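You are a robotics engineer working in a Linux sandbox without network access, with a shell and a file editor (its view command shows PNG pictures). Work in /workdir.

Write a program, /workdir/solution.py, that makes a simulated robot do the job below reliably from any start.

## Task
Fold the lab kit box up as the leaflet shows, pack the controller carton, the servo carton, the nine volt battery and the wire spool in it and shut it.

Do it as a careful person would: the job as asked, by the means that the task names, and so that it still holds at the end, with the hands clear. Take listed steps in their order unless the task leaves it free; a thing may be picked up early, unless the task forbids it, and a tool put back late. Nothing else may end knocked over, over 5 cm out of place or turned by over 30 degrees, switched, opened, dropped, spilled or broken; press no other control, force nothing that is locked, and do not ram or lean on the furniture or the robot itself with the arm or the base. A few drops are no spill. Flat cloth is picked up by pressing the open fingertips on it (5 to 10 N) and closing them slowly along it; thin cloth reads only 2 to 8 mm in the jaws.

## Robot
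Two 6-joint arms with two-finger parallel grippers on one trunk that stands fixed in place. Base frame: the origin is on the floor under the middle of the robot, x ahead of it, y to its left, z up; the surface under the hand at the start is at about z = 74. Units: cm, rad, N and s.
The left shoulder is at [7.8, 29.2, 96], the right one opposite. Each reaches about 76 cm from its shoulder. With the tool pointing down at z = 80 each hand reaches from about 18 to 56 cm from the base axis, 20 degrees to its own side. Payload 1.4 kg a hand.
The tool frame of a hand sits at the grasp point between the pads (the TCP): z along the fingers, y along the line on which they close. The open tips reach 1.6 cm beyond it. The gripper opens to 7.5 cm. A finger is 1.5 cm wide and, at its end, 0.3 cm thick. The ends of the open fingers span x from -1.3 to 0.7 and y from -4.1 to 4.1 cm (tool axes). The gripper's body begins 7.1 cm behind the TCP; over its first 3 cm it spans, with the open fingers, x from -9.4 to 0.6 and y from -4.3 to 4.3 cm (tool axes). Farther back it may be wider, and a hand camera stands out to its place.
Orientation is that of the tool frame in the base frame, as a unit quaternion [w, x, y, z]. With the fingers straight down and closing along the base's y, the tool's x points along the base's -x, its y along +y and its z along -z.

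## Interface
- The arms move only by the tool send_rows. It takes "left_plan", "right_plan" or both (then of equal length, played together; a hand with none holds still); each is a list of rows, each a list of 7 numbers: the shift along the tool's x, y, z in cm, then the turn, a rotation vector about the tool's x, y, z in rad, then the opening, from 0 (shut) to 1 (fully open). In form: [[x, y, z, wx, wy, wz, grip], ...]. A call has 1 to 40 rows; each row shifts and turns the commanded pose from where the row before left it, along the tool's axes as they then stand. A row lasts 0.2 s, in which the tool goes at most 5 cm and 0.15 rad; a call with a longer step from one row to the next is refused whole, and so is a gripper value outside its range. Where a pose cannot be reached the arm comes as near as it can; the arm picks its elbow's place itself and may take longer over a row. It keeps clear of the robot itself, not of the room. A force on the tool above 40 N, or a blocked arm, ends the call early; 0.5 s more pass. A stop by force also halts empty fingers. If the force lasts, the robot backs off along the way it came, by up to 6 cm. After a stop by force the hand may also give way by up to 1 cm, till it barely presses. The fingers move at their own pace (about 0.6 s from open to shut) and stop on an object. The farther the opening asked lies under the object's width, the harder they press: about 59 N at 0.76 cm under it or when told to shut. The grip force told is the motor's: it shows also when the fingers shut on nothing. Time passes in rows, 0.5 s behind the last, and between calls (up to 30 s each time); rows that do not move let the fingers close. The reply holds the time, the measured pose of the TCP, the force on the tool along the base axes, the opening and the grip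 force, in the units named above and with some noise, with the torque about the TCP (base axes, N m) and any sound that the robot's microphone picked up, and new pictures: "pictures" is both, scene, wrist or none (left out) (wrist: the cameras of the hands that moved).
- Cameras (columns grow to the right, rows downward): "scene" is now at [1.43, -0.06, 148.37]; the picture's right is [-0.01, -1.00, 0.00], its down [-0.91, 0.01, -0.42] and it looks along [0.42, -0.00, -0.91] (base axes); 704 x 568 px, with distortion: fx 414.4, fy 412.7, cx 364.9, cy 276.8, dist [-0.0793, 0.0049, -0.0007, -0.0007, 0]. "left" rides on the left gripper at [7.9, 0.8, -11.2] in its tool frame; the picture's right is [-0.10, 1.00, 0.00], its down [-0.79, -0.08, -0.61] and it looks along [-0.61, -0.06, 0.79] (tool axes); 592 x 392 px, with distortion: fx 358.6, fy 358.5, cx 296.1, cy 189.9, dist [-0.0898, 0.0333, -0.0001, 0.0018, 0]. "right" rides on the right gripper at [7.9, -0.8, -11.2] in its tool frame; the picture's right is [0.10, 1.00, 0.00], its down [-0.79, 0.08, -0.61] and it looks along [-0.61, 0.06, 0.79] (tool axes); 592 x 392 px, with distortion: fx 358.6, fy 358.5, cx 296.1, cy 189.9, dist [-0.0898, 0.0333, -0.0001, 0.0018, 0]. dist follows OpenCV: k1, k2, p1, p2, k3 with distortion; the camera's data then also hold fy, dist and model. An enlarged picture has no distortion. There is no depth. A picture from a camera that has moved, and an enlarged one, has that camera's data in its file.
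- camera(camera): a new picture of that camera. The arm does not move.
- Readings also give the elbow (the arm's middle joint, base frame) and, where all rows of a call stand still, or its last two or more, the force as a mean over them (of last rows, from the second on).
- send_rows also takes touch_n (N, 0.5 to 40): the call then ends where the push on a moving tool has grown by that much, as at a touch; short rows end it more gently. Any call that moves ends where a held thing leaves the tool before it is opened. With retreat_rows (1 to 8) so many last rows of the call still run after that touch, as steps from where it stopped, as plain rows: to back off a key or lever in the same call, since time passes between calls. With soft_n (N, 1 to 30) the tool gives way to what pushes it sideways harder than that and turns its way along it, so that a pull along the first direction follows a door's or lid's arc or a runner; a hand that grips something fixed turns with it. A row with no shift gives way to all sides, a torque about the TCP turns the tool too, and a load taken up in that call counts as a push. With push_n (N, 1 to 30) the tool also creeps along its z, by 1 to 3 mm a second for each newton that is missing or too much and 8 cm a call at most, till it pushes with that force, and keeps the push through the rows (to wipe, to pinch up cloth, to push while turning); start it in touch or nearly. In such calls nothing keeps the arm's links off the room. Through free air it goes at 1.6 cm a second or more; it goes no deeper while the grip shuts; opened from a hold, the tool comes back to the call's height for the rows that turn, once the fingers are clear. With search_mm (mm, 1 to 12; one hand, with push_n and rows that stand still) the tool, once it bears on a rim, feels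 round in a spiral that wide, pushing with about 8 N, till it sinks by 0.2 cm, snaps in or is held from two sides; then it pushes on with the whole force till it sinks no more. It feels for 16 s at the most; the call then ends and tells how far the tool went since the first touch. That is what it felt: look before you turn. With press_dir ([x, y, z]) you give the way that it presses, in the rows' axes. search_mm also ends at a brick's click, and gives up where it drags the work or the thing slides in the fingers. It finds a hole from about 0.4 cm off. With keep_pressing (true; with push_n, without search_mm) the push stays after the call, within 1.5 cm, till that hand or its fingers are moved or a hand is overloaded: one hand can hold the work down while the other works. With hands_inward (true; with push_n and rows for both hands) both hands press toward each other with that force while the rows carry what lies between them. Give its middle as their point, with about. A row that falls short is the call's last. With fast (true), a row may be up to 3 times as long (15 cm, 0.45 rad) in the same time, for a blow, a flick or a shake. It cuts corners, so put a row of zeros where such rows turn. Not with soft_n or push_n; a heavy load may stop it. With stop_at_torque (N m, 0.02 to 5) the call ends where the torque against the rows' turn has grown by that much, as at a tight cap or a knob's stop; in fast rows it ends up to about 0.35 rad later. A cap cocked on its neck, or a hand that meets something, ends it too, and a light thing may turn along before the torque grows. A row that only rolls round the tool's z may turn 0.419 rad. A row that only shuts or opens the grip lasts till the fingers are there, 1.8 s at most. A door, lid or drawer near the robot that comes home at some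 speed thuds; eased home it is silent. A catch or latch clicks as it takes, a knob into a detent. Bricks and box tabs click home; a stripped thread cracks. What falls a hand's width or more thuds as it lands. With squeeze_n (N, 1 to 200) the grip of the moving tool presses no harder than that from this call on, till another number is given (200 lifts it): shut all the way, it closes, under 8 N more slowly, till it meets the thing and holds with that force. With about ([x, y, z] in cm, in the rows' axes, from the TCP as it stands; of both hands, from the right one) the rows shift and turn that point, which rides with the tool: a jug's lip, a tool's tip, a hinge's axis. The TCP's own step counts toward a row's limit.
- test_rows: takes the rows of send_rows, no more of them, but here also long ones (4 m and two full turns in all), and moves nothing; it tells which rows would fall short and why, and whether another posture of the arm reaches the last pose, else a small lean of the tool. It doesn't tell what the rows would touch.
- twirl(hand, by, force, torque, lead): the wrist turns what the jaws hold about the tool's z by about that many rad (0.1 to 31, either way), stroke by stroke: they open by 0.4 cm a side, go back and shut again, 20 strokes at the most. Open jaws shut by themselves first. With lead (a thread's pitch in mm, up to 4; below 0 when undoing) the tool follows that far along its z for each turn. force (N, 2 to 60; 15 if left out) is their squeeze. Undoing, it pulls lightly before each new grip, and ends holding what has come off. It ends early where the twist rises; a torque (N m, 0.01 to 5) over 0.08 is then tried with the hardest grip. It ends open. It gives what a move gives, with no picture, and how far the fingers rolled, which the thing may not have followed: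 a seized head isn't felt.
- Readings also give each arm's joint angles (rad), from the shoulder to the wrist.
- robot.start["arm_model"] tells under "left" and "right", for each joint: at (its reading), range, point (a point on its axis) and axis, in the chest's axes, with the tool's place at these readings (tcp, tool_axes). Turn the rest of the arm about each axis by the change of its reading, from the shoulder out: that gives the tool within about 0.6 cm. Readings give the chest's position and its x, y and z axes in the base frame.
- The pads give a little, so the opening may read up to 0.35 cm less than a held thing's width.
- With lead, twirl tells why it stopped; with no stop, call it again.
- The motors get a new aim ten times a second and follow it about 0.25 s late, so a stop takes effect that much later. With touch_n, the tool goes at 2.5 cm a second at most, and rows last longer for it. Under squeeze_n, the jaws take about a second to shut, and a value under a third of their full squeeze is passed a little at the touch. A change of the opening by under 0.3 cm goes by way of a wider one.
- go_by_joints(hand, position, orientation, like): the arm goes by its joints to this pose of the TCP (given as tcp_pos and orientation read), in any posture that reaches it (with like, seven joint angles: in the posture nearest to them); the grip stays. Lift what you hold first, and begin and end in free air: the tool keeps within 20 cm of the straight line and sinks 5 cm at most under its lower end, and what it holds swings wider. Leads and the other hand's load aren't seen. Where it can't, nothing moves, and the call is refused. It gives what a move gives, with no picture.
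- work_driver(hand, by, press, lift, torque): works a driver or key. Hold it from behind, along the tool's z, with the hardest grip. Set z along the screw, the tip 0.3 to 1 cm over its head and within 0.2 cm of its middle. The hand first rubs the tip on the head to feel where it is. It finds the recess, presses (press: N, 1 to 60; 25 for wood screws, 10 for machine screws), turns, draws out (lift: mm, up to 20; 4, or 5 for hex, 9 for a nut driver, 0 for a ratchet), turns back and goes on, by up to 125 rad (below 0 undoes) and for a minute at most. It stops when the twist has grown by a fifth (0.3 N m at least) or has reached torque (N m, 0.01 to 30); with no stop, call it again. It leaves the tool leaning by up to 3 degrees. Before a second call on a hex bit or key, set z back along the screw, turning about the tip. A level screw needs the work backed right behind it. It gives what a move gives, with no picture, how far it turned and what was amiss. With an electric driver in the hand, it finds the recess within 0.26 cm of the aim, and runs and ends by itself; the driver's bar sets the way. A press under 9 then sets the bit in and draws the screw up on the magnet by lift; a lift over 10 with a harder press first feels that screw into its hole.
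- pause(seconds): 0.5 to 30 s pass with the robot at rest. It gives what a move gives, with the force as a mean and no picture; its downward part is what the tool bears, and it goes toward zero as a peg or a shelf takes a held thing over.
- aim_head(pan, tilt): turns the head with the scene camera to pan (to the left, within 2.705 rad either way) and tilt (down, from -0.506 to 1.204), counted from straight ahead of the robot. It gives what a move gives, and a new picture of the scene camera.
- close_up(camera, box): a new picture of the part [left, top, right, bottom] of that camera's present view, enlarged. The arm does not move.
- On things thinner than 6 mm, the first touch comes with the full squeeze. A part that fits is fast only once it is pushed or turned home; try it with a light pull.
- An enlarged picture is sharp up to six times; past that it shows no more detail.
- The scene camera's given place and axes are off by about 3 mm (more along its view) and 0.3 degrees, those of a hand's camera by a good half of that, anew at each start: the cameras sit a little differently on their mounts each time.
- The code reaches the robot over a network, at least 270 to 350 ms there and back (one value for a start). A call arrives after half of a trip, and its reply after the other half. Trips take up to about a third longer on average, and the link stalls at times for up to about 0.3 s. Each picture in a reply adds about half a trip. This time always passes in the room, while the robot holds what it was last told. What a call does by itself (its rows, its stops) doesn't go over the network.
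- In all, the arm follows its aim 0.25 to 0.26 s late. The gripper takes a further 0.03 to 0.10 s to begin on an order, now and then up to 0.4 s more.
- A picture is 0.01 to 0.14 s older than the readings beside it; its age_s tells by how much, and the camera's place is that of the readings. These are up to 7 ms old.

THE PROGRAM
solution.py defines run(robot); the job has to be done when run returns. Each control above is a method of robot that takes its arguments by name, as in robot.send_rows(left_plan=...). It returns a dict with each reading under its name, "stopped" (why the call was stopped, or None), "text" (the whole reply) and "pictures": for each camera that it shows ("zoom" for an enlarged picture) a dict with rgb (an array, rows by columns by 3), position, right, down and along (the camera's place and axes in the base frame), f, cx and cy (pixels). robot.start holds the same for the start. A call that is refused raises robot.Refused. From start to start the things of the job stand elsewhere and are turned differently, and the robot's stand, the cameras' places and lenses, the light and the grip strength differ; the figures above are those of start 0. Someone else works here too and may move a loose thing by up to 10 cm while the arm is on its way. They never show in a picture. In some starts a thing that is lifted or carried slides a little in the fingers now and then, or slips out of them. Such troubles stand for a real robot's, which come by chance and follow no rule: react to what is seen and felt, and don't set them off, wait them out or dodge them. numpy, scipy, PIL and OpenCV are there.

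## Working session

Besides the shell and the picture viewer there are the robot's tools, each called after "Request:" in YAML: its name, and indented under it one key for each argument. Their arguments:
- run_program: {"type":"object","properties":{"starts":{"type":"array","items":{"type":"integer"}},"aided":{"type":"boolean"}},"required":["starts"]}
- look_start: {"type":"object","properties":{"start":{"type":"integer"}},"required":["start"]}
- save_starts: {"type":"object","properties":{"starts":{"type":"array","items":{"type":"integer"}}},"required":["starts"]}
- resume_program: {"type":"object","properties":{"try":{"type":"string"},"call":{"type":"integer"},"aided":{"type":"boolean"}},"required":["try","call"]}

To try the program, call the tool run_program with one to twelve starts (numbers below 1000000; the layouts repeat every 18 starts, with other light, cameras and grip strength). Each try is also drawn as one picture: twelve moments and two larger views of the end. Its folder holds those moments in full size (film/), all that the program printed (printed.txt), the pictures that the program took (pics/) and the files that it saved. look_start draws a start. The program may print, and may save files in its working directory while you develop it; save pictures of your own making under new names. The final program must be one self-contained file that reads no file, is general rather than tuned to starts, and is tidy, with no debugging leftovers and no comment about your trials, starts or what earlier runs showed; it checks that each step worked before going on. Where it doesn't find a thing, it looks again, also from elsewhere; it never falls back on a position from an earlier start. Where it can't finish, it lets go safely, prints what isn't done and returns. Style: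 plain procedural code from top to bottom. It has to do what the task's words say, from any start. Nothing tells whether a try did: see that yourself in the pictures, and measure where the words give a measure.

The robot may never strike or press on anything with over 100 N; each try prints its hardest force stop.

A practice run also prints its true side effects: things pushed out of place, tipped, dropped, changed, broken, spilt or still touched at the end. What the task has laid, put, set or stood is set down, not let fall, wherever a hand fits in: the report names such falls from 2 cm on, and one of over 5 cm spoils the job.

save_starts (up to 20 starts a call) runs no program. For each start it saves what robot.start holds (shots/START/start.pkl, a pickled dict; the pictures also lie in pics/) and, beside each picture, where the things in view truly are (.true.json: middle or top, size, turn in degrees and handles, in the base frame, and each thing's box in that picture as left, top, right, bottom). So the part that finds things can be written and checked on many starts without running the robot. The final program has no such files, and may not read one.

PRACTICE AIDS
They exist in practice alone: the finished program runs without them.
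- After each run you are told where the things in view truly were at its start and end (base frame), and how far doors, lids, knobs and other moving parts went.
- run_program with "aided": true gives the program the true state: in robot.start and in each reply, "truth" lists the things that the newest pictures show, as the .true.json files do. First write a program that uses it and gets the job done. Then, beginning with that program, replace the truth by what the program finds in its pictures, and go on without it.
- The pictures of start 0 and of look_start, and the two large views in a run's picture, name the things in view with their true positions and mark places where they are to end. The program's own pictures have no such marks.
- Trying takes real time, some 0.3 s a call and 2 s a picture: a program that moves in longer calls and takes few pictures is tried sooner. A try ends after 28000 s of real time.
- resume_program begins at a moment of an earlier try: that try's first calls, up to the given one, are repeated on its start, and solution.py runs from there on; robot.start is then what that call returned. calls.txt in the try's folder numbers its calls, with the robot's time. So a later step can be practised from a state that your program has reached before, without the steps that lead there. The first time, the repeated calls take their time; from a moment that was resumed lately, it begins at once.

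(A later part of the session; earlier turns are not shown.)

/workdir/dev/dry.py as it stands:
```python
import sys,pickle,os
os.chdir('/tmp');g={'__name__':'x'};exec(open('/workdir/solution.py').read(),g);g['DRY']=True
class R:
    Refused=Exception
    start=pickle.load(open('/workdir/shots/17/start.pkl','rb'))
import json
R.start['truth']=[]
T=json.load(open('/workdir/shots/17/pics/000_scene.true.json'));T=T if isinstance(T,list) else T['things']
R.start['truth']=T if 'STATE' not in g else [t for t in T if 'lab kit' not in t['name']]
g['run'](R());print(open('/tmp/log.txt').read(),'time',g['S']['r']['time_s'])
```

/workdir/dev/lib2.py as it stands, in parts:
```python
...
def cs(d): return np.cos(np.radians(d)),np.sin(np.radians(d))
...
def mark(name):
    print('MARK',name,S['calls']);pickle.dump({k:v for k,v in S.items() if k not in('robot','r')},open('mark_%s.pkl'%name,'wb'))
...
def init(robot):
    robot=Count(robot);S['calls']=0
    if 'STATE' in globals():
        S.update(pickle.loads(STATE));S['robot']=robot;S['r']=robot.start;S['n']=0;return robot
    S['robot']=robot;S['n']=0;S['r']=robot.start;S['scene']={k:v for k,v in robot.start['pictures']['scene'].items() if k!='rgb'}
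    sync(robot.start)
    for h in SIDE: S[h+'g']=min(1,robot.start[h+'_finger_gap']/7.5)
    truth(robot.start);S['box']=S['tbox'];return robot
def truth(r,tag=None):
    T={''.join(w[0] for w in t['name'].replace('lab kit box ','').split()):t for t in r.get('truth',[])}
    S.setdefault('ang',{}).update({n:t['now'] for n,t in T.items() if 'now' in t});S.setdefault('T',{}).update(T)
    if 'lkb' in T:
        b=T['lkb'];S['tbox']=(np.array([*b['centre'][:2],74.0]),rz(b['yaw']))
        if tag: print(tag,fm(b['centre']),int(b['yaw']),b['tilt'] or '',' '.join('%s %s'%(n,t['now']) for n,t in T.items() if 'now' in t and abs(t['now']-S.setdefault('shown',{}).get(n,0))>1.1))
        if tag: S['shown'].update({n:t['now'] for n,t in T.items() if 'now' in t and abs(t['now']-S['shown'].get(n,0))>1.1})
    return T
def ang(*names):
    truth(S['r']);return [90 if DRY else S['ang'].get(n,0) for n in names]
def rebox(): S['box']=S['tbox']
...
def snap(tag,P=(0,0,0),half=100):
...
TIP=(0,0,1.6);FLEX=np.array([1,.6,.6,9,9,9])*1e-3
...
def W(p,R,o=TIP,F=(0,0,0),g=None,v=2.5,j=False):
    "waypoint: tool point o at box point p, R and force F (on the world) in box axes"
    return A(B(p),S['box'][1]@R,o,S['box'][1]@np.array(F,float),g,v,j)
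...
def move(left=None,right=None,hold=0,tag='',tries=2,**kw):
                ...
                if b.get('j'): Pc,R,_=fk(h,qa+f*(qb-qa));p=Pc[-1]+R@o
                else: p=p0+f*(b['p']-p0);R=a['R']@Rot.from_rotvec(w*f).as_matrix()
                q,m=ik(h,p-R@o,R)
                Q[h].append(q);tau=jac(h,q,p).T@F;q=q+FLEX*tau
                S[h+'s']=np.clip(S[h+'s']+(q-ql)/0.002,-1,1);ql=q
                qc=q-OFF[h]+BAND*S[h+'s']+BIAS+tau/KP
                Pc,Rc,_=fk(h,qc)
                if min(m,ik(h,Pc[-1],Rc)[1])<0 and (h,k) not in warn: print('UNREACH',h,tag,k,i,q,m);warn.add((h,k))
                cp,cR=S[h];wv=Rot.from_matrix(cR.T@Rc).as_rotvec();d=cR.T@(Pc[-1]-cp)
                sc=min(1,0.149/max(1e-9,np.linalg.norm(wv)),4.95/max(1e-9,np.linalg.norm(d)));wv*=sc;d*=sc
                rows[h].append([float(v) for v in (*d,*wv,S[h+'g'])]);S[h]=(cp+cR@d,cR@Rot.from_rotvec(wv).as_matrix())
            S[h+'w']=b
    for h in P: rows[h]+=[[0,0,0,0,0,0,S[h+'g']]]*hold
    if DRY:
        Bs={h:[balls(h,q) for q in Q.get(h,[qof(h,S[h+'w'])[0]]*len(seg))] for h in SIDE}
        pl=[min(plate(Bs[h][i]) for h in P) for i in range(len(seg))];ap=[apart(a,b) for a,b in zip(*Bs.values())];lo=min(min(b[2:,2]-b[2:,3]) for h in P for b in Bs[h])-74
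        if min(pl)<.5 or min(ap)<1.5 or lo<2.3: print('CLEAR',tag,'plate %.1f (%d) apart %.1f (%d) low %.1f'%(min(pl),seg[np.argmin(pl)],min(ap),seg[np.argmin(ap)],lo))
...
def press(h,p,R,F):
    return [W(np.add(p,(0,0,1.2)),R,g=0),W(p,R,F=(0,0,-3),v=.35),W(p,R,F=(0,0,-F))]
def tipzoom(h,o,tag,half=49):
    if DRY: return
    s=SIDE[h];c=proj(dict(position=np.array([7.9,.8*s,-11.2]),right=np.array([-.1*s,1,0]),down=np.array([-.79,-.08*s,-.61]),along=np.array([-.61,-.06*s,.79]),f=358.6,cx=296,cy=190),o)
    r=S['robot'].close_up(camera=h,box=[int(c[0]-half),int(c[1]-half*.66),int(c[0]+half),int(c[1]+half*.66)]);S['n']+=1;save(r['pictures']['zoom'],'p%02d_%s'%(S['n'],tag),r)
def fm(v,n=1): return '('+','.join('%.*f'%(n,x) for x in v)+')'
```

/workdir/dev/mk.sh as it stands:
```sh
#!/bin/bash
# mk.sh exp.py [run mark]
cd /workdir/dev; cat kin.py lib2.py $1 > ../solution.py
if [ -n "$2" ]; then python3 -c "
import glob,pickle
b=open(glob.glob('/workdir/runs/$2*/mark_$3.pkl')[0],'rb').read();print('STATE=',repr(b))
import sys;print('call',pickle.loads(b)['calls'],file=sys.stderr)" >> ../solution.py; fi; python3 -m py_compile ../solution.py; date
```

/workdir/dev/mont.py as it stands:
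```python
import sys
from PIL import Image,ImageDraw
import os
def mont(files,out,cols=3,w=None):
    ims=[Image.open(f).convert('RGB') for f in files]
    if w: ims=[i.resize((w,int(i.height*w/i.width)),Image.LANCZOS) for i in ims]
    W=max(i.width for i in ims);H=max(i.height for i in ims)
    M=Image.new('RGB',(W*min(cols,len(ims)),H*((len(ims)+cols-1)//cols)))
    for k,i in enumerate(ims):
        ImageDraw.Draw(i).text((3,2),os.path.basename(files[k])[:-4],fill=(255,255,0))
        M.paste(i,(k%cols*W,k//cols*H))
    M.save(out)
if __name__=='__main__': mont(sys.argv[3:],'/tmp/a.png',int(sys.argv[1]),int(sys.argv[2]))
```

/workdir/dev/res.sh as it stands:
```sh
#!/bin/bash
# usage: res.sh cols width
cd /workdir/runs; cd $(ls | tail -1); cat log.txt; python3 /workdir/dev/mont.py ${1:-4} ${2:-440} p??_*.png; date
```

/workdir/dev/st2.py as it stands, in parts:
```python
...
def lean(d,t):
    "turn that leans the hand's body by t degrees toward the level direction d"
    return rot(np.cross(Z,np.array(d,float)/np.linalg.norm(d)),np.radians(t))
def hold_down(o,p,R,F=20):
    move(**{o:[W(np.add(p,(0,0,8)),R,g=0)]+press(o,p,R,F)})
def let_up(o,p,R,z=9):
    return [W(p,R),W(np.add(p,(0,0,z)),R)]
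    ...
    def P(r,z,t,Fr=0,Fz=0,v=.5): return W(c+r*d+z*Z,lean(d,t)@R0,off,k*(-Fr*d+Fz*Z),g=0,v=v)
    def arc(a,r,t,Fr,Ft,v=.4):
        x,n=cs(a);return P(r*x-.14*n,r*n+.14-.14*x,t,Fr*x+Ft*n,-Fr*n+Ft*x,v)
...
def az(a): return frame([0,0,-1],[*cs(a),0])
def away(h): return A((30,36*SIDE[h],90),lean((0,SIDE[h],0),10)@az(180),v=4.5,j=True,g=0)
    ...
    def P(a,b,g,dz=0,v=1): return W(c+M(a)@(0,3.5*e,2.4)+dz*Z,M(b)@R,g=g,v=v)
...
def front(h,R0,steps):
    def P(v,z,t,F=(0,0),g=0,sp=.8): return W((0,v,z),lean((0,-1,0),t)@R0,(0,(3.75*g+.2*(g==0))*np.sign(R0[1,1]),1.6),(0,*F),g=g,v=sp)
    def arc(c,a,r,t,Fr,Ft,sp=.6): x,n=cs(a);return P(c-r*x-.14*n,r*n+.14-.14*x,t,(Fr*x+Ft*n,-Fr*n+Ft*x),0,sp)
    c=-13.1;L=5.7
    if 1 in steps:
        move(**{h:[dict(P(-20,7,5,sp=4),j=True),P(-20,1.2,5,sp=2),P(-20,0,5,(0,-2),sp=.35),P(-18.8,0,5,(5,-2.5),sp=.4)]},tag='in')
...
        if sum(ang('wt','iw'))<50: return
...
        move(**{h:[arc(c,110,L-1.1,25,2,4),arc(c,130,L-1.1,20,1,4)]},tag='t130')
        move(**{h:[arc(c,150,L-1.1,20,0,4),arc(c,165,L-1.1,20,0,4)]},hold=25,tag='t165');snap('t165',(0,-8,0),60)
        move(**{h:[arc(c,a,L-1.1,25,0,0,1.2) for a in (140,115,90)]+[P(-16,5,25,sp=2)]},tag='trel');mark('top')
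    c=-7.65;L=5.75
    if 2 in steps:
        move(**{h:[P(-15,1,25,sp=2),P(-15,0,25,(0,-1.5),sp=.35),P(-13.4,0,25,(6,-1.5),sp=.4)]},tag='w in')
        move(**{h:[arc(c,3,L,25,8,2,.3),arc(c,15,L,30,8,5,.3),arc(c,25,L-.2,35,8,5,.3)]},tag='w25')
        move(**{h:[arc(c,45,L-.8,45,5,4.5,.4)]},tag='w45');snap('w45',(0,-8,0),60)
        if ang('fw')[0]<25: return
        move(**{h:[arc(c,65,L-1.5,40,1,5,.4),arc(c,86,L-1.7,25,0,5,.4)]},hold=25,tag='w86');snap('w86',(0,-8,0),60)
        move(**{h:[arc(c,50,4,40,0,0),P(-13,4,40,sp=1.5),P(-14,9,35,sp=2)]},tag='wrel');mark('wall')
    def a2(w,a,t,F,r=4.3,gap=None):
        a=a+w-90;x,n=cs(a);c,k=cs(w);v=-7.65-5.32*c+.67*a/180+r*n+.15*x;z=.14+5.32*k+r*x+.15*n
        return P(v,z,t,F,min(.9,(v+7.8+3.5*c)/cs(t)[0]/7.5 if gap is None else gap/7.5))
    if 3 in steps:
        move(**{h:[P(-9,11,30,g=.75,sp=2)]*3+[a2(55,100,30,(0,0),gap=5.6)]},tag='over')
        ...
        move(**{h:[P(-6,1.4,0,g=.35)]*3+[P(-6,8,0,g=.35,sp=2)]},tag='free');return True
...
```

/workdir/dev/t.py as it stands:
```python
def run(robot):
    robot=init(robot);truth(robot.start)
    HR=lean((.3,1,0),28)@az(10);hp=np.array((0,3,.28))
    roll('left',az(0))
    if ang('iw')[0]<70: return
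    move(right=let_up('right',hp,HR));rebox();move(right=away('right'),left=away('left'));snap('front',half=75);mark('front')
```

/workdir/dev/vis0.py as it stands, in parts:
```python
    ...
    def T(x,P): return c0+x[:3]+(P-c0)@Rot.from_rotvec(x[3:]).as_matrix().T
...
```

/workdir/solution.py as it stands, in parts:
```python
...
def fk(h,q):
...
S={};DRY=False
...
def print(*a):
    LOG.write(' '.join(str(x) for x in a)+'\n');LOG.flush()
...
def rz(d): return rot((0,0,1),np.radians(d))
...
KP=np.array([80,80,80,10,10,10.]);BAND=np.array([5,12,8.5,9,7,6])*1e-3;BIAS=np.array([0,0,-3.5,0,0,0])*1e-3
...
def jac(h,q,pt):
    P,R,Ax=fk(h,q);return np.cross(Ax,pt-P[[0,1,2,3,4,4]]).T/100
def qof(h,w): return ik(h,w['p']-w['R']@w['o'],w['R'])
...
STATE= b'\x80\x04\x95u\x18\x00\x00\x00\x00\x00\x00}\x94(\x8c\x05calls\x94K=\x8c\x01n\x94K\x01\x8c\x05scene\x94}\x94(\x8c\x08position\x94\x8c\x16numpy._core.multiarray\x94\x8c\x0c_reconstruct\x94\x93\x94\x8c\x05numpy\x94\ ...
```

Request:
resume_program:
  try: "024_start17"
  call: 61
  aided: true

```text
start 17: the program ran to its end; ended at 242 s after 8 calls; force stops 0; side effects: kit box is still touched; picture: runs/029_start17/film.png
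truly, at the start (base frame, cm): lab kit box middle [42.3, 5.2, 74.1], turned -85.0 degrees; controller carton middle [34.1, 37.4, 75.0], turned 147.0 degrees; lab kit box inside top [42.5, 5.3, 74.3], turned -85.0 degrees; servo carton middle [45.9, 29.2, 75.0], turned 92.0 degrees; nine volt battery middle [34.3, -15.4, 74.8], turned 24.0 degrees; wire spool middle [43.7, -24.8, 75.0], turned -83.0 degrees; lab kit box right front ear middle [33.2, -7.9, 74.1], turned to -0.0 degrees (shut 90.0, open 0.0); lab kit box right side middle [43.4, -7.0, 74.1], turned to 0.0 degrees (shut 90.0, open 0.0); lab kit box front wall middle [32.0, 4.3, 74.1], turned to -0.0 degrees (shut 90.0, open 0.0); lab kit box wall top middle [29.0, 4.0, 74.1], turned to -0.0 degrees (shut 90.0, open 0.0); lab kit box inner wall middle [26.1, 3.8, 74.1], turned to -0.0 degrees (shut 90.0, open 0.0); lab kit box right back ear middle [53.6, -6.1, 74.1], turned to 0.0 degrees (shut 90.0, open 0.0); lab kit box left front ear middle [31.0, 16.6, 74.1], turned to -0.0 degrees (shut 90.0, open 0.0); lab kit box back wall middle [52.6, 6.2, 74.1], turned to -0.0 degrees (shut 90.0, open 0.0); lab kit box left side middle [41.2, 17.5, 74.1], turned to 0.0 degrees (shut 90.0, open 0.0); lab kit box right lid wing middle [63.7, -4.1, 74.1], turned to 0.0 degrees (shut 90.0, open 0.0)
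truly, at the end (base frame, cm): lab kit box middle [36.8, 4.2, 74.1], turned -179.0 degrees; controller carton middle [34.1, 37.4, 75.0], turned 147.0 degrees; lab kit box inside top [36.8, 4.0, 74.3], turned -179.0 degrees; servo carton middle [45.9, 29.2, 75.0], turned 92.0 degrees; lab kit box wall top middle [36.7, 17.5, 74.2], turned to -0.6 degrees (shut 90.0, open 0.0); lab kit box front wall middle [36.7, 14.5, 74.2], turned to 0.7 degrees (shut 90.0, open 0.0); lab kit box back wall middle [37.0, -6.1, 74.1], turned to 0.1 degrees (shut 90.0, open 0.0); lab kit box inner wall middle [36.6, 20.5, 74.2], turned to -0.6 degrees (shut 90.0, open 0.0); lab kit box right back ear middle [29.7, -3.8, 77.2], turned to 78.0 degrees (shut 90.0, open 0.0); lab kit box left front ear middle [43.9, 12.5, 77.1], turned to 73.1 degrees (shut 90.0, open 0.0); lab kit box left back ear middle [44.1, -3.9, 77.1], turned to 73.0 degrees (shut 90.0, open 0.0); lab kit box right front ear middle [29.5, 12.1, 77.2], turned to 77.6 degrees (shut 90.0, open 0.0); lab kit box right side middle [26.8, 4.1, 76.8], turned to 81.5 degrees (shut 90.0, open 0.0); lab kit box left side middle [46.8, 4.3, 76.8], turned to 83.3 degrees (shut 90.0, open 0.0); lab kit box lid middle [37.1, -15.9, 74.2], turned to -0.1 degrees (shut 90.0, open 0.0); lab kit box right lid wing middle [25.9, -16.4, 74.2], turned to 0.1 degrees (shut 90.0, open 0.0)
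truly, parts that move: lab kit box right front ear turns from 90 (shut) to 0 (open) degrees: -0 at the start, -0 to 77.7 on the way, 77.6 at the end; lab kit box right side turns from 90 (shut) to 0 (open) degrees: 0 at the start, 0 to 81.5 on the way, 81.5 at the end; lab kit box front wall turns from 90 (shut) to 0 (open) degrees: -0 at the start, -0 to 5.5 on the way, 0.7 at the end; lab kit box wall top turns from 90 (shut) to 0 (open) degrees: -0 at the start, -0.6 to 11.4 on the way, -0.6 at the end; lab kit box inner wall turns from 90 (shut) to 0 (open) degrees: -0 at the start, -0.6 to 10.8 on the way, -0.6 at the end; lab kit box right back ear turns from 90 (shut) to 0 (open) degrees: 0 at the start, 0 to 78 on the way, 78 at the end; lab kit box left front ear turns from 90 (shut) to 0 (open) degrees: -0 at the start, -0 to 73.1 on the way, 73.1 at the end; lab kit box back wall turns from 90 (shut) to 0 (open) degrees: -0 at the start, -0 to 0.1 on the way, 0.1 at the end
```

```bash
/workdir/dev/res.sh 5 360
```

```text
in l (-0.3,-18.6,-0.1) e(-0.3,0.2,-0.1) F(-0,-7,6) g0.0 | (36.8,4.3,74.1) -179  rbe 78.0 lbe 73.0 rs 81.5 ls 83.3 lfe 73.1 rfe 77.6
t30 l (-0.3,-17.8,3.0) e(-0.3,0.3,0.2) F(-0,-12,1) g0.0 | (36.8,4.2,74.1) -179  iw 10.8 wt 11.4 fw 5.5
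t45 l (-0.3,-13.2,4.5) e(-0.3,3.9,0.5) F(-1,1,-2) g0.0 | (36.8,4.2,74.1) -179  wt -0.6 iw -0.6 fw 0.7
t60 l (-0.4,-13.1,5.1) e(-0.4,2.9,0.3) F(-2,-0,-2) g0.0 | (36.8,4.2,74.1) -179  
t90 l (-0.0,-12.1,4.7) e(-0.0,1.1,-0.0) F(0,1,1) g0.0 | (36.8,4.2,74.1) -179  
  [1 t90] t=241 (36.8,4.2,74.1) -179  
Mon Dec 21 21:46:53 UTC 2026
```

View /tmp/a.png

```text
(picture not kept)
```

```bash
cd /workdir/dev; python3 - <<'EOF'
s=open('st2.py').read()
a=s.index("        move(**{h:[arc(c,0,L,5,9,-2)");b=s.index("        move(**{h:[arc(c,110,")
s=s[:a]+'''        move(**{h:[arc(c,0,L,5,9,-2),arc(c,3,L,5,9,1,.3),arc(c,12,L,5,9,2,.3)]},tag='t12')
        move(**{h:[arc(c,20,L,25,9,3,.3),arc(c,28,L-.1,50,9,4.5,.3)]},tag='t28');tipzoom(h,TIP,'t28',70)
        move(**{h:[arc(c,45,L-.6,50,7,5,.3)]},tag='t45');tipzoom(h,TIP,'t45',70)
        move(**{h:[arc(c,70,L-1.2,50,3,5,.4),arc(c,95,L-1.2,40,1,4.5)]},hold=15,tag='t95');snap('t95',(0,-8,0),60)
        if sum(ang('wt','iw'))<50: return
        move(**{h:[arc(c,50,L-1.2,40,0,0,1.2),P(-19,4,40,sp=2)]},tag='t rel')
        move(right=[W(WP,WR),W(WP+1.5*Z,WR),W(hp+1.5*Z,HR)]+press('right',hp,HR,24))
        move(**{h:[arc(c,50,L-1.2,35,0,0,1.2),arc(c,90,L-1.2,30,3,3)]})
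'''+s[b:]
s+='''HR=lean((.3,1,0),28)@az(10);hp=np.array((0,3,.28));WR=lean((.4,1,0),32)@az(0);WP=np.array((1.5,-10,.28))
'''
open('st2.py','w').write(s)
EOF
cat st2.py - > e16.py <<'EOF'
def run(robot):
    robot=init(robot);truth(robot.start)
    move(left=away('left'),right=W(WP+9*Z,WR,g=0,j=True));hold_down('right',WP,WR,24)
    if not front('left',az(0),(1,2,3)): return
    move(right=let_up('right',hp,HR));rebox();move(right=away('right'),left=away('left'));snap('front',half=75);mark('front')
EOF
./mk.sh e16.py 024 ears; python3 dry.py
```

```text
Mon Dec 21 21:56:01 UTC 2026
MARK top 61
MARK wall 61
MARK front 61
 time 82.6call 61
```

Request:
resume_program:
  try: "024_start17"
  call: 61
  aided: true

```text
start 17: the program ran to its end; ended at 254 s after 14 calls; force stops 0; side effects: kit box front is still touched; picture: runs/030_start17/film.png
truly, at the start (base frame, cm): lab kit box middle [42.3, 5.2, 74.1], turned -85.0 degrees; controller carton middle [34.1, 37.4, 75.0], turned 147.0 degrees; lab kit box inside top [42.5, 5.3, 74.3], turned -85.0 degrees; servo carton middle [45.9, 29.2, 75.0], turned 92.0 degrees; nine volt battery middle [34.3, -15.4, 74.8], turned 24.0 degrees; wire spool middle [43.7, -24.8, 75.0], turned -83.0 degrees; lab kit box right front ear middle [33.2, -7.9, 74.1], turned to -0.0 degrees (shut 90.0, open 0.0); lab kit box right side middle [43.4, -7.0, 74.1], turned to 0.0 degrees (shut 90.0, open 0.0); lab kit box front wall middle [32.0, 4.3, 74.1], turned to -0.0 degrees (shut 90.0, open 0.0); lab kit box wall top middle [29.0, 4.0, 74.1], turned to -0.0 degrees (shut 90.0, open 0.0); lab kit box inner wall middle [26.1, 3.8, 74.1], turned to -0.0 degrees (shut 90.0, open 0.0); lab kit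 box right back ear middle [53.6, -6.1, 74.1], turned to 0.0 degrees (shut 90.0, open 0.0); lab kit box left front ear middle [31.0, 16.6, 74.1], turned to -0.0 degrees (shut 90.0, open 0.0); lab kit box back wall middle [52.6, 6.2, 74.1], turned to -0.0 degrees (shut 90.0, open 0.0); lab kit box left side middle [41.2, 17.5, 74.1], turned to 0.0 degrees (shut 90.0, open 0.0); lab kit box right lid wing middle [63.7, -4.1, 74.1], turned to 0.0 degrees (shut 90.0, open 0.0)
truly, at the end (base frame, cm): lab kit box middle [36.3, 3.6, 74.2], turned 177.0 degrees; controller carton middle [34.1, 37.4, 75.0], turned 147.0 degrees; lab kit box inside top [36.3, 3.4, 74.3], turned 177.0 degrees; servo carton middle [45.9, 29.2, 75.0], turned 92.0 degrees; nine volt battery middle [28.0, -43.2, 74.8], turned 0.0 degrees; wire spool middle [38.0, -43.1, 75.0], turned -180.0 degrees; lab kit box front wall middle [36.8, 13.9, 74.1], turned to -0.0 degrees (shut 90.0, open 0.0); lab kit box wall top middle [36.9, 16.9, 74.1], turned to 0.0 degrees (shut 90.0, open 0.0); lab kit box right front ear middle [29.5, 11.9, 77.2], turned to 77.6 degrees (shut 90.0, open 0.0); lab kit box inner wall middle [37.1, 19.8, 74.1], turned to -0.0 degrees (shut 90.0, open 0.0); lab kit box left front ear middle [43.8, 11.4, 77.1], turned to 73.0 degrees (shut 90.0, open 0.0); lab kit box right side middle [26.2, 4.1, 76.8], turned to 81.5 degrees (shut 90.0, open 0.0); lab kit box left side middle [46.2, 3.1, 76.8], turned to 83.3 degrees (shut 90.0, open 0.0); lab kit box right back ear middle [28.7, -4.0, 77.2], turned to 77.8 degrees (shut 90.0, open 0.0); lab kit box left back ear middle [43.0, -5.0, 77.1], turned to 72.8 degrees (shut 90.0, open 0.0); lab kit box back wall middle [35.8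, -6.8, 74.2], turned to -0.0 degrees (shut 90.0, open 0.0)
truly, parts that move: lab kit box right front ear turns from 90 (shut) to 0 (open) degrees: -0 at the start, -0 to 77.7 on the way, 77.6 at the end; lab kit box right side turns from 90 (shut) to 0 (open) degrees: 0 at the start, 0 to 81.5 on the way, 81.5 at the end; lab kit box front wall turns from 90 (shut) to 0 (open) degrees: -0 at the start, -0 to -0 on the way, -0 at the end; lab kit box wall top turns from 90 (shut) to 0 (open) degrees: -0 at the start, -0 to 7.5 on the way, 0 at the end; lab kit box inner wall turns from 90 (shut) to 0 (open) degrees: -0 at the start, -0 to 6.8 on the way, -0 at the end; lab kit box right back ear turns from 90 (shut) to 0 (open) degrees: 0 at the start, 0 to 78 on the way, 77.8 at the end; lab kit box left front ear turns from 90 (shut) to 0 (open) degrees: -0 at the start, -0 to 73.1 on the way, 73 at the end; lab kit box back wall turns from 90 (shut) to 0 (open) degrees: -0 at the start, -0 to -0 on the way, -0 at the end
```

```bash
/workdir/dev/res.sh 5 360
```

```text
   >>  stopped in row 14 (right hand): the arm was blocked (hand on something outside); the commanded pose is now the measured one
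   >>  stopped in row 6 (right hand): the arm was blocked (hand on something outside); the commanded pose is now the measured one
   >>  stopped in row 6 (right hand): the arm was blocked (hand on something outside); the commanded pose is now the measured one
in l (-0.2,-18.6,-0.1) e(-0.2,0.2,-0.1) F(4,-8,2) g0.0 | (36.8,4.3,74.2) -180  rfe 77.6 lfe 73.0 rs 81.5 ls 83.3 rbe 78.0 lbe 73.0
t12 l (-0.6,-17.7,1.3) e(-0.6,1.0,0.1) F(-0,-7,-2) g0.0 | (36.4,3.6,74.1) 178  iw 6.8 wt 7.5
t28 l (0.6,-15.3,4.5) e(0.6,2.8,1.9) F(5,3,2) g0.0 | (36.3,3.5,74.2) 177  wt 0.0 iw -0.0
t45 l (0.5,-14.4,5.0) e(0.5,2.5,1.3) F(-4,-2,-3) g0.0 | (36.3,3.5,74.2) 177  
t95 l (0.3,-11.6,5.0) e(0.3,1.3,0.4) F(-3,-1,-2) g0.0 | (36.3,3.6,74.2) 177  
  [3 t95] t=254 (36.3,3.6,74.2) 177  
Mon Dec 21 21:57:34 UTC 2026
```

View /tmp/a.png

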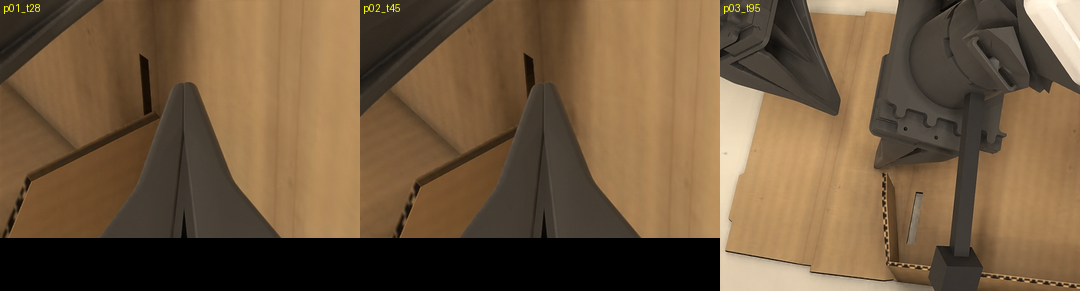

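```bash
cd /workdir/dev; cat > /tmp/t1.py <<'EOF'
import os;os.chdir('/tmp')
exec(open('/workdir/solution.py').read());import builtins
S.update(pickle.loads(STATE))
def off(h,w):
    q=qof(h,w)[0];tau=jac(h,q,w['p']).T@w['F'];qc=q+FLEX*tau+tau/KP+BAND*np.sign(tau)
    P,R,_=fk(h,q);Pc,Rc,_=fk(h,qc);builtins.print(tau,'dq',qc-q,'d',Pc[-1]-P[-1],'%.1f'%np.linalg.norm(Pc[-1]-P[-1]),'ang %.2f'%Rot.from_matrix(R.T@Rc).magnitude())
for F in (20,24):
  off('right',W(WP,WR,F=(0,0,-F)));off('right',W(hp,HR,F=(0,0,-F)))
S['box']=(np.array([39.9,3.8,74]),rz(-88))
off('left',W((-2.5,0,.28),lean((-1,0,0),22)@D,F=(5,0,-22)));off('right',W((2.5,0,.28),lean((1,0,0),22)@D,F=(-5,0,-22)));off('right',W((15,0,.28),lean((1,0,0),5)@D,F=(-13,0,5)))
EOF
python3 /tmp/t1.py; grep -n "blocked" ../runs/0*/log.txt | cut -c1-150; tail -n 16 ../runs/030_start17/calls.txt | cut -c1-220
```

```text
[ 0.   10.13  6.03  2.09  1.1  -0.43] dq [ 0.    0.14  0.09  0.24  0.13 -0.05] d [ -6.61 -11.14  -9.96] 16.3 ang 0.48
[ 0.    8.21  4.77  1.22  1.32 -0.37] dq [ 0.    0.12  0.07  0.14  0.15 -0.05] d [-5.84 -7.44 -6.67] 11.6 ang 0.36
[ 0.   12.16  7.24  2.5   1.32 -0.52] dq [ 0.    0.17  0.1   0.28  0.15 -0.06] d [ -8.   -13.43 -11.1 ] 19.2 ang 0.57
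[ 0.    9.86  5.73  1.46  1.59 -0.44] dq [ 0.    0.14  0.08  0.17  0.18 -0.05] d [-7.  -8.9 -7.5] 13.6 ang 0.43
[ 1.65  8.    3.46 -0.46  1.04 -0.16] dq [ 0.03  0.12  0.05 -0.06  0.12 -0.02] d [-2.97  2.33 -6.06] 7.1 ang 0.16
[ 1.75  9.02  3.98 -0.36  1.08 -0.16] dq [ 0.03  0.13  0.06 -0.05  0.12 -0.02] d [-3.32 -3.11 -7.4 ] 8.7 ang 0.19
[ 4.56 -2.92 -2.82 -1.09 -2.32  0.59] dq [ 0.07 -0.05 -0.05 -0.13 -0.26  0.07] d [1.46 8.69 4.29] 9.8 ang 0.34
../runs/030_start17/log.txt:1:   >>  stopped in row 14 (right hand): the arm was blocked (hand on something outside); the commanded pose is now the me
../runs/030_start17/log.txt:2:   >>  stopped in row 6 (right hand): the arm was blocked (hand on something outside); the commanded pose is now the mea
../runs/030_start17/log.txt:3:   >>  stopped in row 6 (right hand): the arm was blocked (hand on something outside); the commanded pose is now the mea
60 223.8 s send_rows
61 221.8 s close_up
62 224.5 s send_rows
63 228.7 s send_rows
64 229.8 s send_rows
65 232.4 s send_rows
66 233.5 s send_rows
67 236.0 s send_rows
68 239.9 s send_rows
69 242.0 s send_rows
70 244.3 s send_rows
71 244.7 s close_up
72 247.1 s send_rows
73 247.5 s close_up
74 253.8 s send_rows
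75 254.1 s close_up
```

```bash
cd /workdir/dev; python3 - <<'EOF'
s=open('lib2.py').read()
s=s.replace("                cp,cR=S[h];","                if (np.linalg.norm(Pc[-1]-p+R@o)>14.5 or Rot.from_matrix(R.T@Rc).magnitude()>.45) and (h,-1) not in warn: print('STRAIN',h,tag,k,fm(Pc[-1]-p+R@o));warn.add((h,-1))\n                cp,cR=S[h];")
open('lib2.py','w').write(s)
s=open('st2.py').read()
s=s.replace("arc(c,12,L,5,9,2,.3)]},tag='t12')","arc(c,12,L,5,9,2,.3)],'right':W(WP,WR,F=(0,-4,-19))},tag='t12')")
s=s.replace("WR=lean((.4,1,0),32)@az(0);WP=np.array((1.5,-10,.28))","WR=lean((.4,1,0),28)@az(0);WP=np.array((1.2,-10,.28))")
open('st2.py','w').write(s)
EOF
sed -n '/^def run/,$p' e16.py | sed 's/WP,WR,24/WP,WR,17/' > t.py; cat st2.py t.py > e16.py; ./mk.sh e16.py 024 ears; python3 dry.py
```

```text
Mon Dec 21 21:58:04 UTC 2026
MARK top 61
MARK wall 61
MARK front 61
 time 81.99999999999999call 61
```

Request:
resume_program:
  try: "024_start17"
  call: 61
  aided: true

```text
start 17: the program ran to its end; ended at 247 s after 10 calls; force stops 0; side effects: kit box front is still touched; picture: runs/031_start17/film.png
truly, at the start (base frame, cm): lab kit box middle [42.3, 5.2, 74.1], turned -85.0 degrees; controller carton middle [34.1, 37.4, 75.0], turned 147.0 degrees; lab kit box inside top [42.5, 5.3, 74.3], turned -85.0 degrees; servo carton middle [45.9, 29.2, 75.0], turned 92.0 degrees; nine volt battery middle [34.3, -15.4, 74.8], turned 24.0 degrees; wire spool middle [43.7, -24.8, 75.0], turned -83.0 degrees; lab kit box right front ear middle [33.2, -7.9, 74.1], turned to -0.0 degrees (shut 90.0, open 0.0); lab kit box right side middle [43.4, -7.0, 74.1], turned to 0.0 degrees (shut 90.0, open 0.0); lab kit box front wall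 middle [32.0, 4.3, 74.1], turned to -0.0 degrees (shut 90.0, open 0.0); lab kit box wall top middle [29.0, 4.0, 74.1], turned to -0.0 degrees (shut 90.0, open 0.0); lab kit box inner wall middle [26.1, 3.8, 74.1], turned to -0.0 degrees (shut 90.0, open 0.0); lab kit box right back ear middle [53.6, -6.1, 74.1], turned to 0.0 degrees (shut 90.0, open 0.0); lab kit box left front ear middle [31.0, 16.6, 74.1], turned to -0.0 degrees (shut 90.0, open 0.0); lab kit box back wall middle [52.6, 6.2, 74.1], turned to -0.0 degrees (shut 90.0, open 0.0); lab kit box left side middle [41.2, 17.5, 74.1], turned to 0.0 degrees (shut 90.0, open 0.0); lab kit box right lid wing middle [63.7, -4.1, 74.1], turned to 0.0 degrees (shut 90.0, open 0.0)
truly, at the end (base frame, cm): lab kit box middle [36.8, 4.3, 74.2], turned -179.0 degrees; controller carton middle [34.1, 37.4, 75.0], turned 147.0 degrees; lab kit box inside top [36.8, 4.1, 74.3], turned -179.0 degrees; servo carton middle [45.9, 29.2, 75.0], turned 92.0 degrees; nine volt battery middle [28.0, -43.2, 74.8], turned 0.0 degrees; wire spool middle [38.0, -43.1, 75.0], turned -180.0 degrees; lab kit box front wall middle [36.7, 14.6, 74.1], turned to 0.0 degrees (shut 90.0, open 0.0); lab kit box wall top middle [36.6, 17.6, 74.1], turned to 0.6 degrees (shut 90.0, open 0.0); lab kit box right front ear middle [29.5, 12.1, 77.2], turned to 77.6 degrees (shut 90.0, open 0.0); lab kit box inner wall middle [36.6, 20.5, 74.2], turned to 0.2 degrees (shut 90.0, open 0.0); lab kit box left front ear middle [43.9, 12.5, 77.1], turned to 73.0 degrees (shut 90.0, open 0.0); lab kit box right side middle [26.8, 4.1, 76.8], turned to 81.5 degrees (shut 90.0, open 0.0); lab kit box left side middle [46.8, 4.4, 76.8], turned to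 83.3 degrees (shut 90.0, open 0.0); lab kit box right back ear middle [29.7, -3.7, 77.2], turned to 78.0 degrees (shut 90.0, open 0.0); lab kit box left back ear middle [44.1, -3.8, 77.1], turned to 73.0 degrees (shut 90.0, open 0.0); lab kit box back wall middle [37.0, -6.1, 74.2], turned to -0.1 degrees (shut 90.0, open 0.0)
truly, parts that move: lab kit box right front ear turns from 90 (shut) to 0 (open) degrees: -0 at the start, -0 to 77.7 on the way, 77.6 at the end; lab kit box right side turns from 90 (shut) to 0 (open) degrees: 0 at the start, 0 to 81.5 on the way, 81.5 at the end; lab kit box front wall turns from 90 (shut) to 0 (open) degrees: -0 at the start, -0 to -0 on the way, 0 at the end; lab kit box wall top turns from 90 (shut) to 0 (open) degrees: -0 at the start, -0 to 6.7 on the way, 0.6 at the end; lab kit box inner wall turns from 90 (shut) to 0 (open) degrees: -0 at the start, -0.2 to 6.2 on the way, 0.2 at the end; lab kit box right back ear turns from 90 (shut) to 0 (open) degrees: 0 at the start, 0 to 78 on the way, 78 at the end; lab kit box left front ear turns from 90 (shut) to 0 (open) degrees: -0 at the start, -0 to 73.1 on the way, 73 at the end; lab kit box back wall turns from 90 (shut) to 0 (open) degrees: -0 at the start, -0.1 to -0 on the way, -0.1 at the end
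```

```bash
/workdir/dev/res.sh 5 360
```

```text
in l (-0.3,-18.6,-0.1) e(-0.3,0.2,-0.1) F(2,-7,4) g0.0 | (36.8,4.3,74.2) -179  rfe 77.6 lfe 73.1 rs 81.5 ls 83.3 rbe 78.0 lbe 73.0
t12 l (-0.3,-18.4,1.2) e(-0.3,0.3,0.0) F(0,-10,-2) g0.0 r (1.8,-9.9,0.3) e(0.6,0.1,-0.0) F(1,5,22) g0.0 | (36.8,4.3,74.2) -179  iw 6.2 wt 6.7
t28 l (0.5,-15.3,4.5) e(0.5,2.8,1.9) F(4,3,2) g0.0 | (36.8,4.3,74.2) -179  wt 0.6 iw 0.2
t45 l (0.5,-14.5,4.9) e(0.5,2.4,1.2) F(-1,-1,-2) g0.0 | (36.8,4.3,74.2) -179  
t95 l (0.1,-11.7,5.1) e(0.1,1.2,0.4) F(-3,-1,-1) g0.0 | (36.8,4.3,74.2) -179  
  [3 t95] t=246 (36.8,4.3,74.2) -179  
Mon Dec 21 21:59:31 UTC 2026
```

View /tmp/a.png

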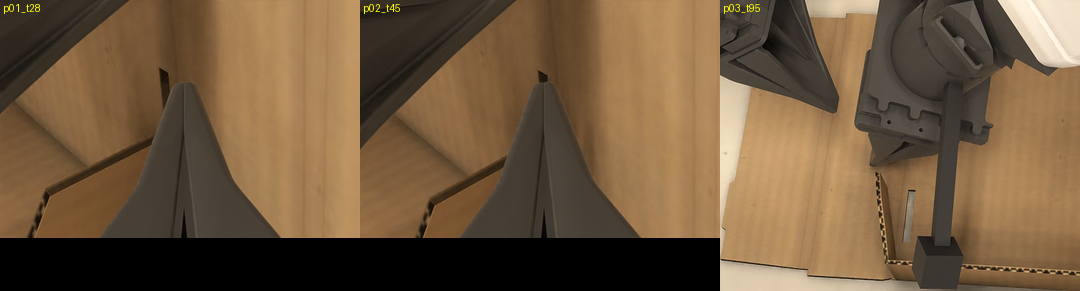

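```bash
cd /workdir/dev; python3 - <<'EOF'
s=open('st2.py').read()
a=s.index("    c=-13.1;L=5.7");b=s.index("    c=-7.65;L=5.75")
s=s[:a]+'''    c=-7.65;L=11.15
    if 0 in steps:
        move(**{h:[dict(P(-20,7,5,sp=4),j=True),P(-20,1.2,5,sp=2),P(-20,0,5,(0,-2),sp=.35),P(-18.8,0,5,(5,-2.5),sp=.4)]},tag='in')
        move(**{h:[arc(c,0,L,5,7,-2),arc(c,3,L,5,7,.7,.3),arc(c,10,L,5,7,2,.4),arc(c,16,L-.1,25,6,2,.4),arc(c,20,L-.2,50,5,2,.4)]},tag='lean')
        move(**{h:[arc(c,30,L-1.2,50,3,2.5,.4),arc(c,47,L-1.8,45,0,2.5)]},hold=15,tag='45');tipzoom(h,TIP,'45',70)
        if ang('fw')[0]<15: return
        move(**{h:[arc(c,15,L-1.8,45,0,0,1.2),P(-20,2,30,sp=1.5),P(-20,2,0)]},tag='rel');mark('set')
    def edge(e,w,F,d): x,n=cs(e);c,k=cs(w);return P(-7.65-5.32*c-5.8*x-.3,.14+5.32*k+5.8*n-1.7,0,np.multiply(F,cs(-d)),sp=.4)
    c=-12.9;L=4.5
    if 1 in steps:
        move(**{h:[edge(25,15,0,0),edge(27,12,7,15),edge(40,10,9,20)]},tag='e40')
        move(**{h:[edge(60,10,7,22)]},tag='e60')
        move(**{h:[edge(80,10,5,24),edge(100,10,4,26)]},tag='e100');snap('e100',(0,-8,0),60)
        if sum(ang('wt','iw'))<50: return
        def top(a,t): x,n=cs(a);return P(c-L*x-.2*n,.7+L*n-.2*x,t,(4*n+x,4*x-n),sp=.6)
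        move(**{h:[top(115,10),top(135,15)]},tag='t135')
        move(**{h:[top(150,15),top(165,15)]},hold=25,tag='t165');snap('t165',(0,-8,0),60)
        move(**{h:[arc(c,a,L,25,0,0,1.2) for a in (140,115,90)]+[P(-16,5,25,sp=2)]},tag='trel');mark('top')
'''+s[b:]
s=s.replace("P(-15,0,25,(0,-1.5),sp=.35),P(-13.4,0,25,(6,-1.5),sp=.4)]},tag='w in')","P(-15,.15,35,(0,-1),sp=.35),P(-13,.15,35,(3,0),sp=.4)]},tag='w in')")
s=s.replace("[arc(c,3,L,25,8,2,.3),arc(c,15,L,30,8,5,.3),arc(c,25,L-.2,35,8,5,.3)]","[arc(c,10,L-.8,40,4,3,.4),arc(c,25,L-1.2,45,3,4.5,.4)]").replace("arc(c,45,L-.8,45,5,4.5,.4)","arc(c,45,L-1.4,45,2,4.5,.4)")
open('st2.py','w').write(s)
EOF
cat st2.py - > e16.py <<'EOF'
def run(robot):
    robot=init(robot);truth(robot.start)
    move(left=away('left'),right=W(hp+9*Z,HR,g=0,j=True));hold_down('right',hp,HR,23)
    if not front('left',az(0),(0,1,2,3)): return
    move(right=let_up('right',hp,HR));rebox();move(right=away('right'),left=away('left'));snap('front',half=75);mark('front')
EOF
./mk.sh e16.py 024 ears; python3 dry.py
```

```text
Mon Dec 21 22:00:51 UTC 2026
MARK set 61
MARK top 61
MARK wall 61
MARK front 61
 time 79.3call 61
```

Request:
resume_program:
  try: "024_start17"
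  call: 61
  aided: true

```text
start 17: the program ran to its end; ended at 295 s after 27 calls; force stops 0; side effects: kit box is still touched; kit box front is still touched; picture: runs/032_start17/film.png
truly, at the start (base frame, cm): lab kit box middle [42.3, 5.2, 74.1], turned -85.0 degrees; controller carton middle [34.1, 37.4, 75.0], turned 147.0 degrees; lab kit box inside top [42.5, 5.3, 74.3], turned -85.0 degrees; servo carton middle [45.9, 29.2, 75.0], turned 92.0 degrees; nine volt battery middle [34.3, -15.4, 74.8], turned 24.0 degrees; wire spool middle [43.7, -24.8, 75.0], turned -83.0 degrees; lab kit box right front ear middle [33.2, -7.9, 74.1], turned to -0.0 degrees (shut 90.0, open 0.0); lab kit box right side middle [43.4, -7.0, 74.1], turned to 0.0 degrees (shut 90.0, open 0.0); lab kit box front wall middle [32.0, 4.3, 74.1], turned to -0.0 degrees (shut 90.0, open 0.0); lab kit box wall top middle [29.0, 4.0, 74.1], turned to -0.0 degrees (shut 90.0, open 0.0); lab kit box inner wall middle [26.1, 3.8, 74.1], turned to -0.0 degrees (shut 90.0, open 0.0); lab kit box right back ear middle [53.6, -6.1, 74.1], turned to 0.0 degrees (shut 90.0, open 0.0); lab kit box left front ear middle [31.0, 16.6, 74.1], turned to -0.0 degrees (shut 90.0, open 0.0); lab kit box back wall middle [52.6, 6.2, 74.1], turned to -0.0 degrees (shut 90.0, open 0.0); lab kit box left side middle [41.2, 17.5, 74.1], turned to 0.0 degrees (shut 90.0, open 0.0); lab kit box right lid wing middle [63.7, -4.1, 74.1], turned to 0.0 degrees (shut 90.0, open 0.0)
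truly, at the end (base frame, cm): lab kit box middle [36.8, 4.2, 74.1], turned -179.0 degrees; controller carton middle [34.1, 37.4, 75.0], turned 147.0 degrees; lab kit box inside top [36.8, 4.0, 74.3], turned -179.0 degrees; servo carton middle [45.9, 29.2, 75.0], turned 92.0 degrees; lab kit box front wall middle [36.7, 12.1, 76.8], turned to 84.7 degrees (shut 90.0, open 0.0); lab kit box wall top middle [36.7, 12.1, 79.7], turned to 40.9 degrees (shut 90.0, open 0.0); lab kit box inner wall middle [36.8, 10.4, 82.1], turned to -1.3 degrees (shut 90.0, open 0.0); lab kit box back wall middle [37.0, -6.2, 74.1], turned to 0.1 degrees (shut 90.0, open 0.0); lab kit box left front ear middle [44.3, 11.6, 77.5], turned to 90.2 degrees (shut 90.0, open 0.0); lab kit box right front ear middle [29.3, 11.4, 77.5], turned to 89.6 degrees (shut 90.0, open 0.0); lab kit box right back ear middle [29.4, -3.9, 77.4], turned to 78.0 degrees (shut 90.0, open 0.0); lab kit box left back ear middle [44.6, -3.9, 77.5], turned to 73.0 degrees (shut 90.0, open 0.0); lab kit box right side middle [26.5, 4.0, 76.7], turned to 75.5 degrees (shut 90.0, open 0.0); lab kit box left side middle [47.2, 4.3, 76.7], turned to 73.9 degrees (shut 90.0, open 0.0); lab kit box lid middle [37.1, -16.0, 74.2], turned to -0.1 degrees (shut 90.0, open 0.0); lab kit box right lid wing middle [25.9, -16.4, 74.2], turned to 0.1 degrees (shut 90.0, open 0.0)
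truly, parts that move: lab kit box right front ear turns from 90 (shut) to 0 (open) degrees: -0 at the start, -0 to 98.3 on the way, 89.6 at the end; lab kit box right side turns from 90 (shut) to 0 (open) degrees: 0 at the start, 0 to 81.5 on the way, 75.5 at the end; lab kit box front wall turns from 90 (shut) to 0 (open) degrees: -0 at the start, -0 to 90.1 on the way, 84.7 at the end; lab kit box wall top turns from 90 (shut) to 0 (open) degrees: -0 at the start, -0 to 88.7 on the way, 40.9 at the end; lab kit box inner wall turns from 90 (shut) to 0 (open) degrees: -0 at the start, -1.3 to 12.9 on the way, -1.3 at the end; lab kit box right back ear turns from 90 (shut) to 0 (open) degrees: 0 at the start, 0 to 78 on the way, 78 at the end; lab kit box left front ear turns from 90 (shut) to 0 (open) degrees: -0 at the start, -0 to 99.9 on the way, 90.2 at the end; lab kit box back wall turns from 90 (shut) to 0 (open) degrees: -0 at the start, -0 to 0.1 on the way, 0.1 at the end
```

```bash
/workdir/dev/res.sh 5 360
```

```text
in l (-0.2,-18.6,-0.1) e(-0.2,0.2,-0.1) F(2,-7,5) g0.0 | (36.8,4.3,74.1) -179  rbe 78.0 lbe 73.0 rs 81.5 ls 83.3 lfe 73.1 rfe 77.6
lean l (-0.1,-17.8,4.0) e(-0.1,0.1,0.2) F(4,-2,2) g0.0 | (36.8,4.2,74.1) -179  iw 8.3 wt 9.3 fw 12.9
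45 l (-0.3,-14.0,7.3) e(-0.3,0.1,0.4) F(-3,-3,-2) g0.0 | (36.8,4.2,74.1) -179  wt 16.6 fw 38.4 lfe 74.6 ls 80.4
rel l (-0.1,-20.1,2.1) e(-0.1,-0.1,0.1) F(2,-2,1) g0.0 | (36.8,4.2,74.1) -179  iw 1.4 wt 7.5 fw 18.3 lfe 73.2
MARK set 68
e40 l (-0.2,-17.3,3.4) e(-0.2,0.4,0.3) F(-0,-9,2) g0.0 | (36.8,4.2,74.1) -179  iw 7.3 wt 15.3
e60 l (-0.3,-15.9,4.9) e(-0.3,0.2,0.5) F(4,-9,4) g0.0 | (36.8,4.2,74.1) -179  iw 12.9 wt 22.4 fw 23.1
e100 l (-0.3,-11.9,5.2) e(-0.3,0.3,0.2) F(6,-5,3) g0.0 | (36.8,4.2,74.1) -179  iw 9.2 wt 65.4 fw 27.4
  [2 e100] t=254 (36.8,4.2,74.1) -179  
t135 l (-0.1,-12.0,3.6) e(-0.1,-2.1,-0.4) F(-1,-6,7) g0.0 | (36.8,4.2,74.1) -179  iw 4.6 wt 59.7 fw 32.9
t165 l (0.0,-12.7,1.3) e(0.0,-4.1,-0.8) F(-2,-9,6) g0.0 | (36.8,4.2,74.1) -179  iw 6.2 wt 88.6 fw 5.8
  [3 t165] t=264 (36.8,4.2,74.1) -179  
trel l (-0.0,-16.2,4.9) e(-0.0,-0.2,-0.1) F(0,0,-0) g0.0 | (36.8,4.2,74.1) -179  iw 1.4 wt 50.2 fw 17.1
MARK top 76
w in l (0.0,-12.3,0.7) e(0.0,0.7,0.6) F(-1,-1,-1) g0.0 | (36.8,4.2,74.1) -179  wt 53.9 fw 18.5
w25 l (0.1,-11.1,2.7) e(0.1,0.7,0.7) F(2,-2,-2) g0.0 | (36.8,4.2,74.1) -179  wt 50.4 fw 40.6 ls 79.2
w45 l (0.0,-10.2,3.6) e(0.0,0.6,0.4) F(-3,-5,-3) g0.0 | (36.8,4.2,74.1) -179  fw 54.0 lfe 77.9 rfe 80.0 rs 79.5 ls 76.3
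  [4 w45] t=274 (36.8,4.2,74.1) -179  
w86 l (-0.2,-7.6,4.5) e(-0.2,0.5,0.3) F(1,-5,-4) g0.0 | (36.8,4.2,74.1) -179  wt 45.5 fw 90.1 lfe 99.9 rfe 98.3 rs 77.6
  [5 w86] t=283 (36.8,4.2,74.1) -179  
wrel l (-0.0,-14.0,9.1) e(-0.0,-0.0,0.1) F(-3,0,-2) g0.0 | (36.8,4.2,74.1) -179  fw 50.1 lfe 75.5 rfe 77.7
MARK wall 83
over l (-0.1,-6.5,6.4) e(-0.1,-0.0,-0.0) F(0,-1,1) g5.7 | (36.8,4.2,74.1) -179  
r115 l (-0.1,-3.9,4.2) e(-0.1,0.2,-0.2) F(6,-3,1) g4.8 | (36.8,4.2,74.1) -179  fw 74.7 lfe 84.5 rfe 84.9 rs 75.5 ls 74.0
  [6 r115] t=292 (36.8,4.2,74.1) -179  
r135 l (-0.2,-4.3,2.5) e(-0.2,0.2,-0.3) F(5,-6,1) g3.8 | (36.8,4.2,74.1) -179  fw 84.7 wt 40.9 iw -1.3 lfe 90.2 rfe 89.5
  [7 r135] t=294 (36.8,4.2,74.1) -179  
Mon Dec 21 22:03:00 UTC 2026
```

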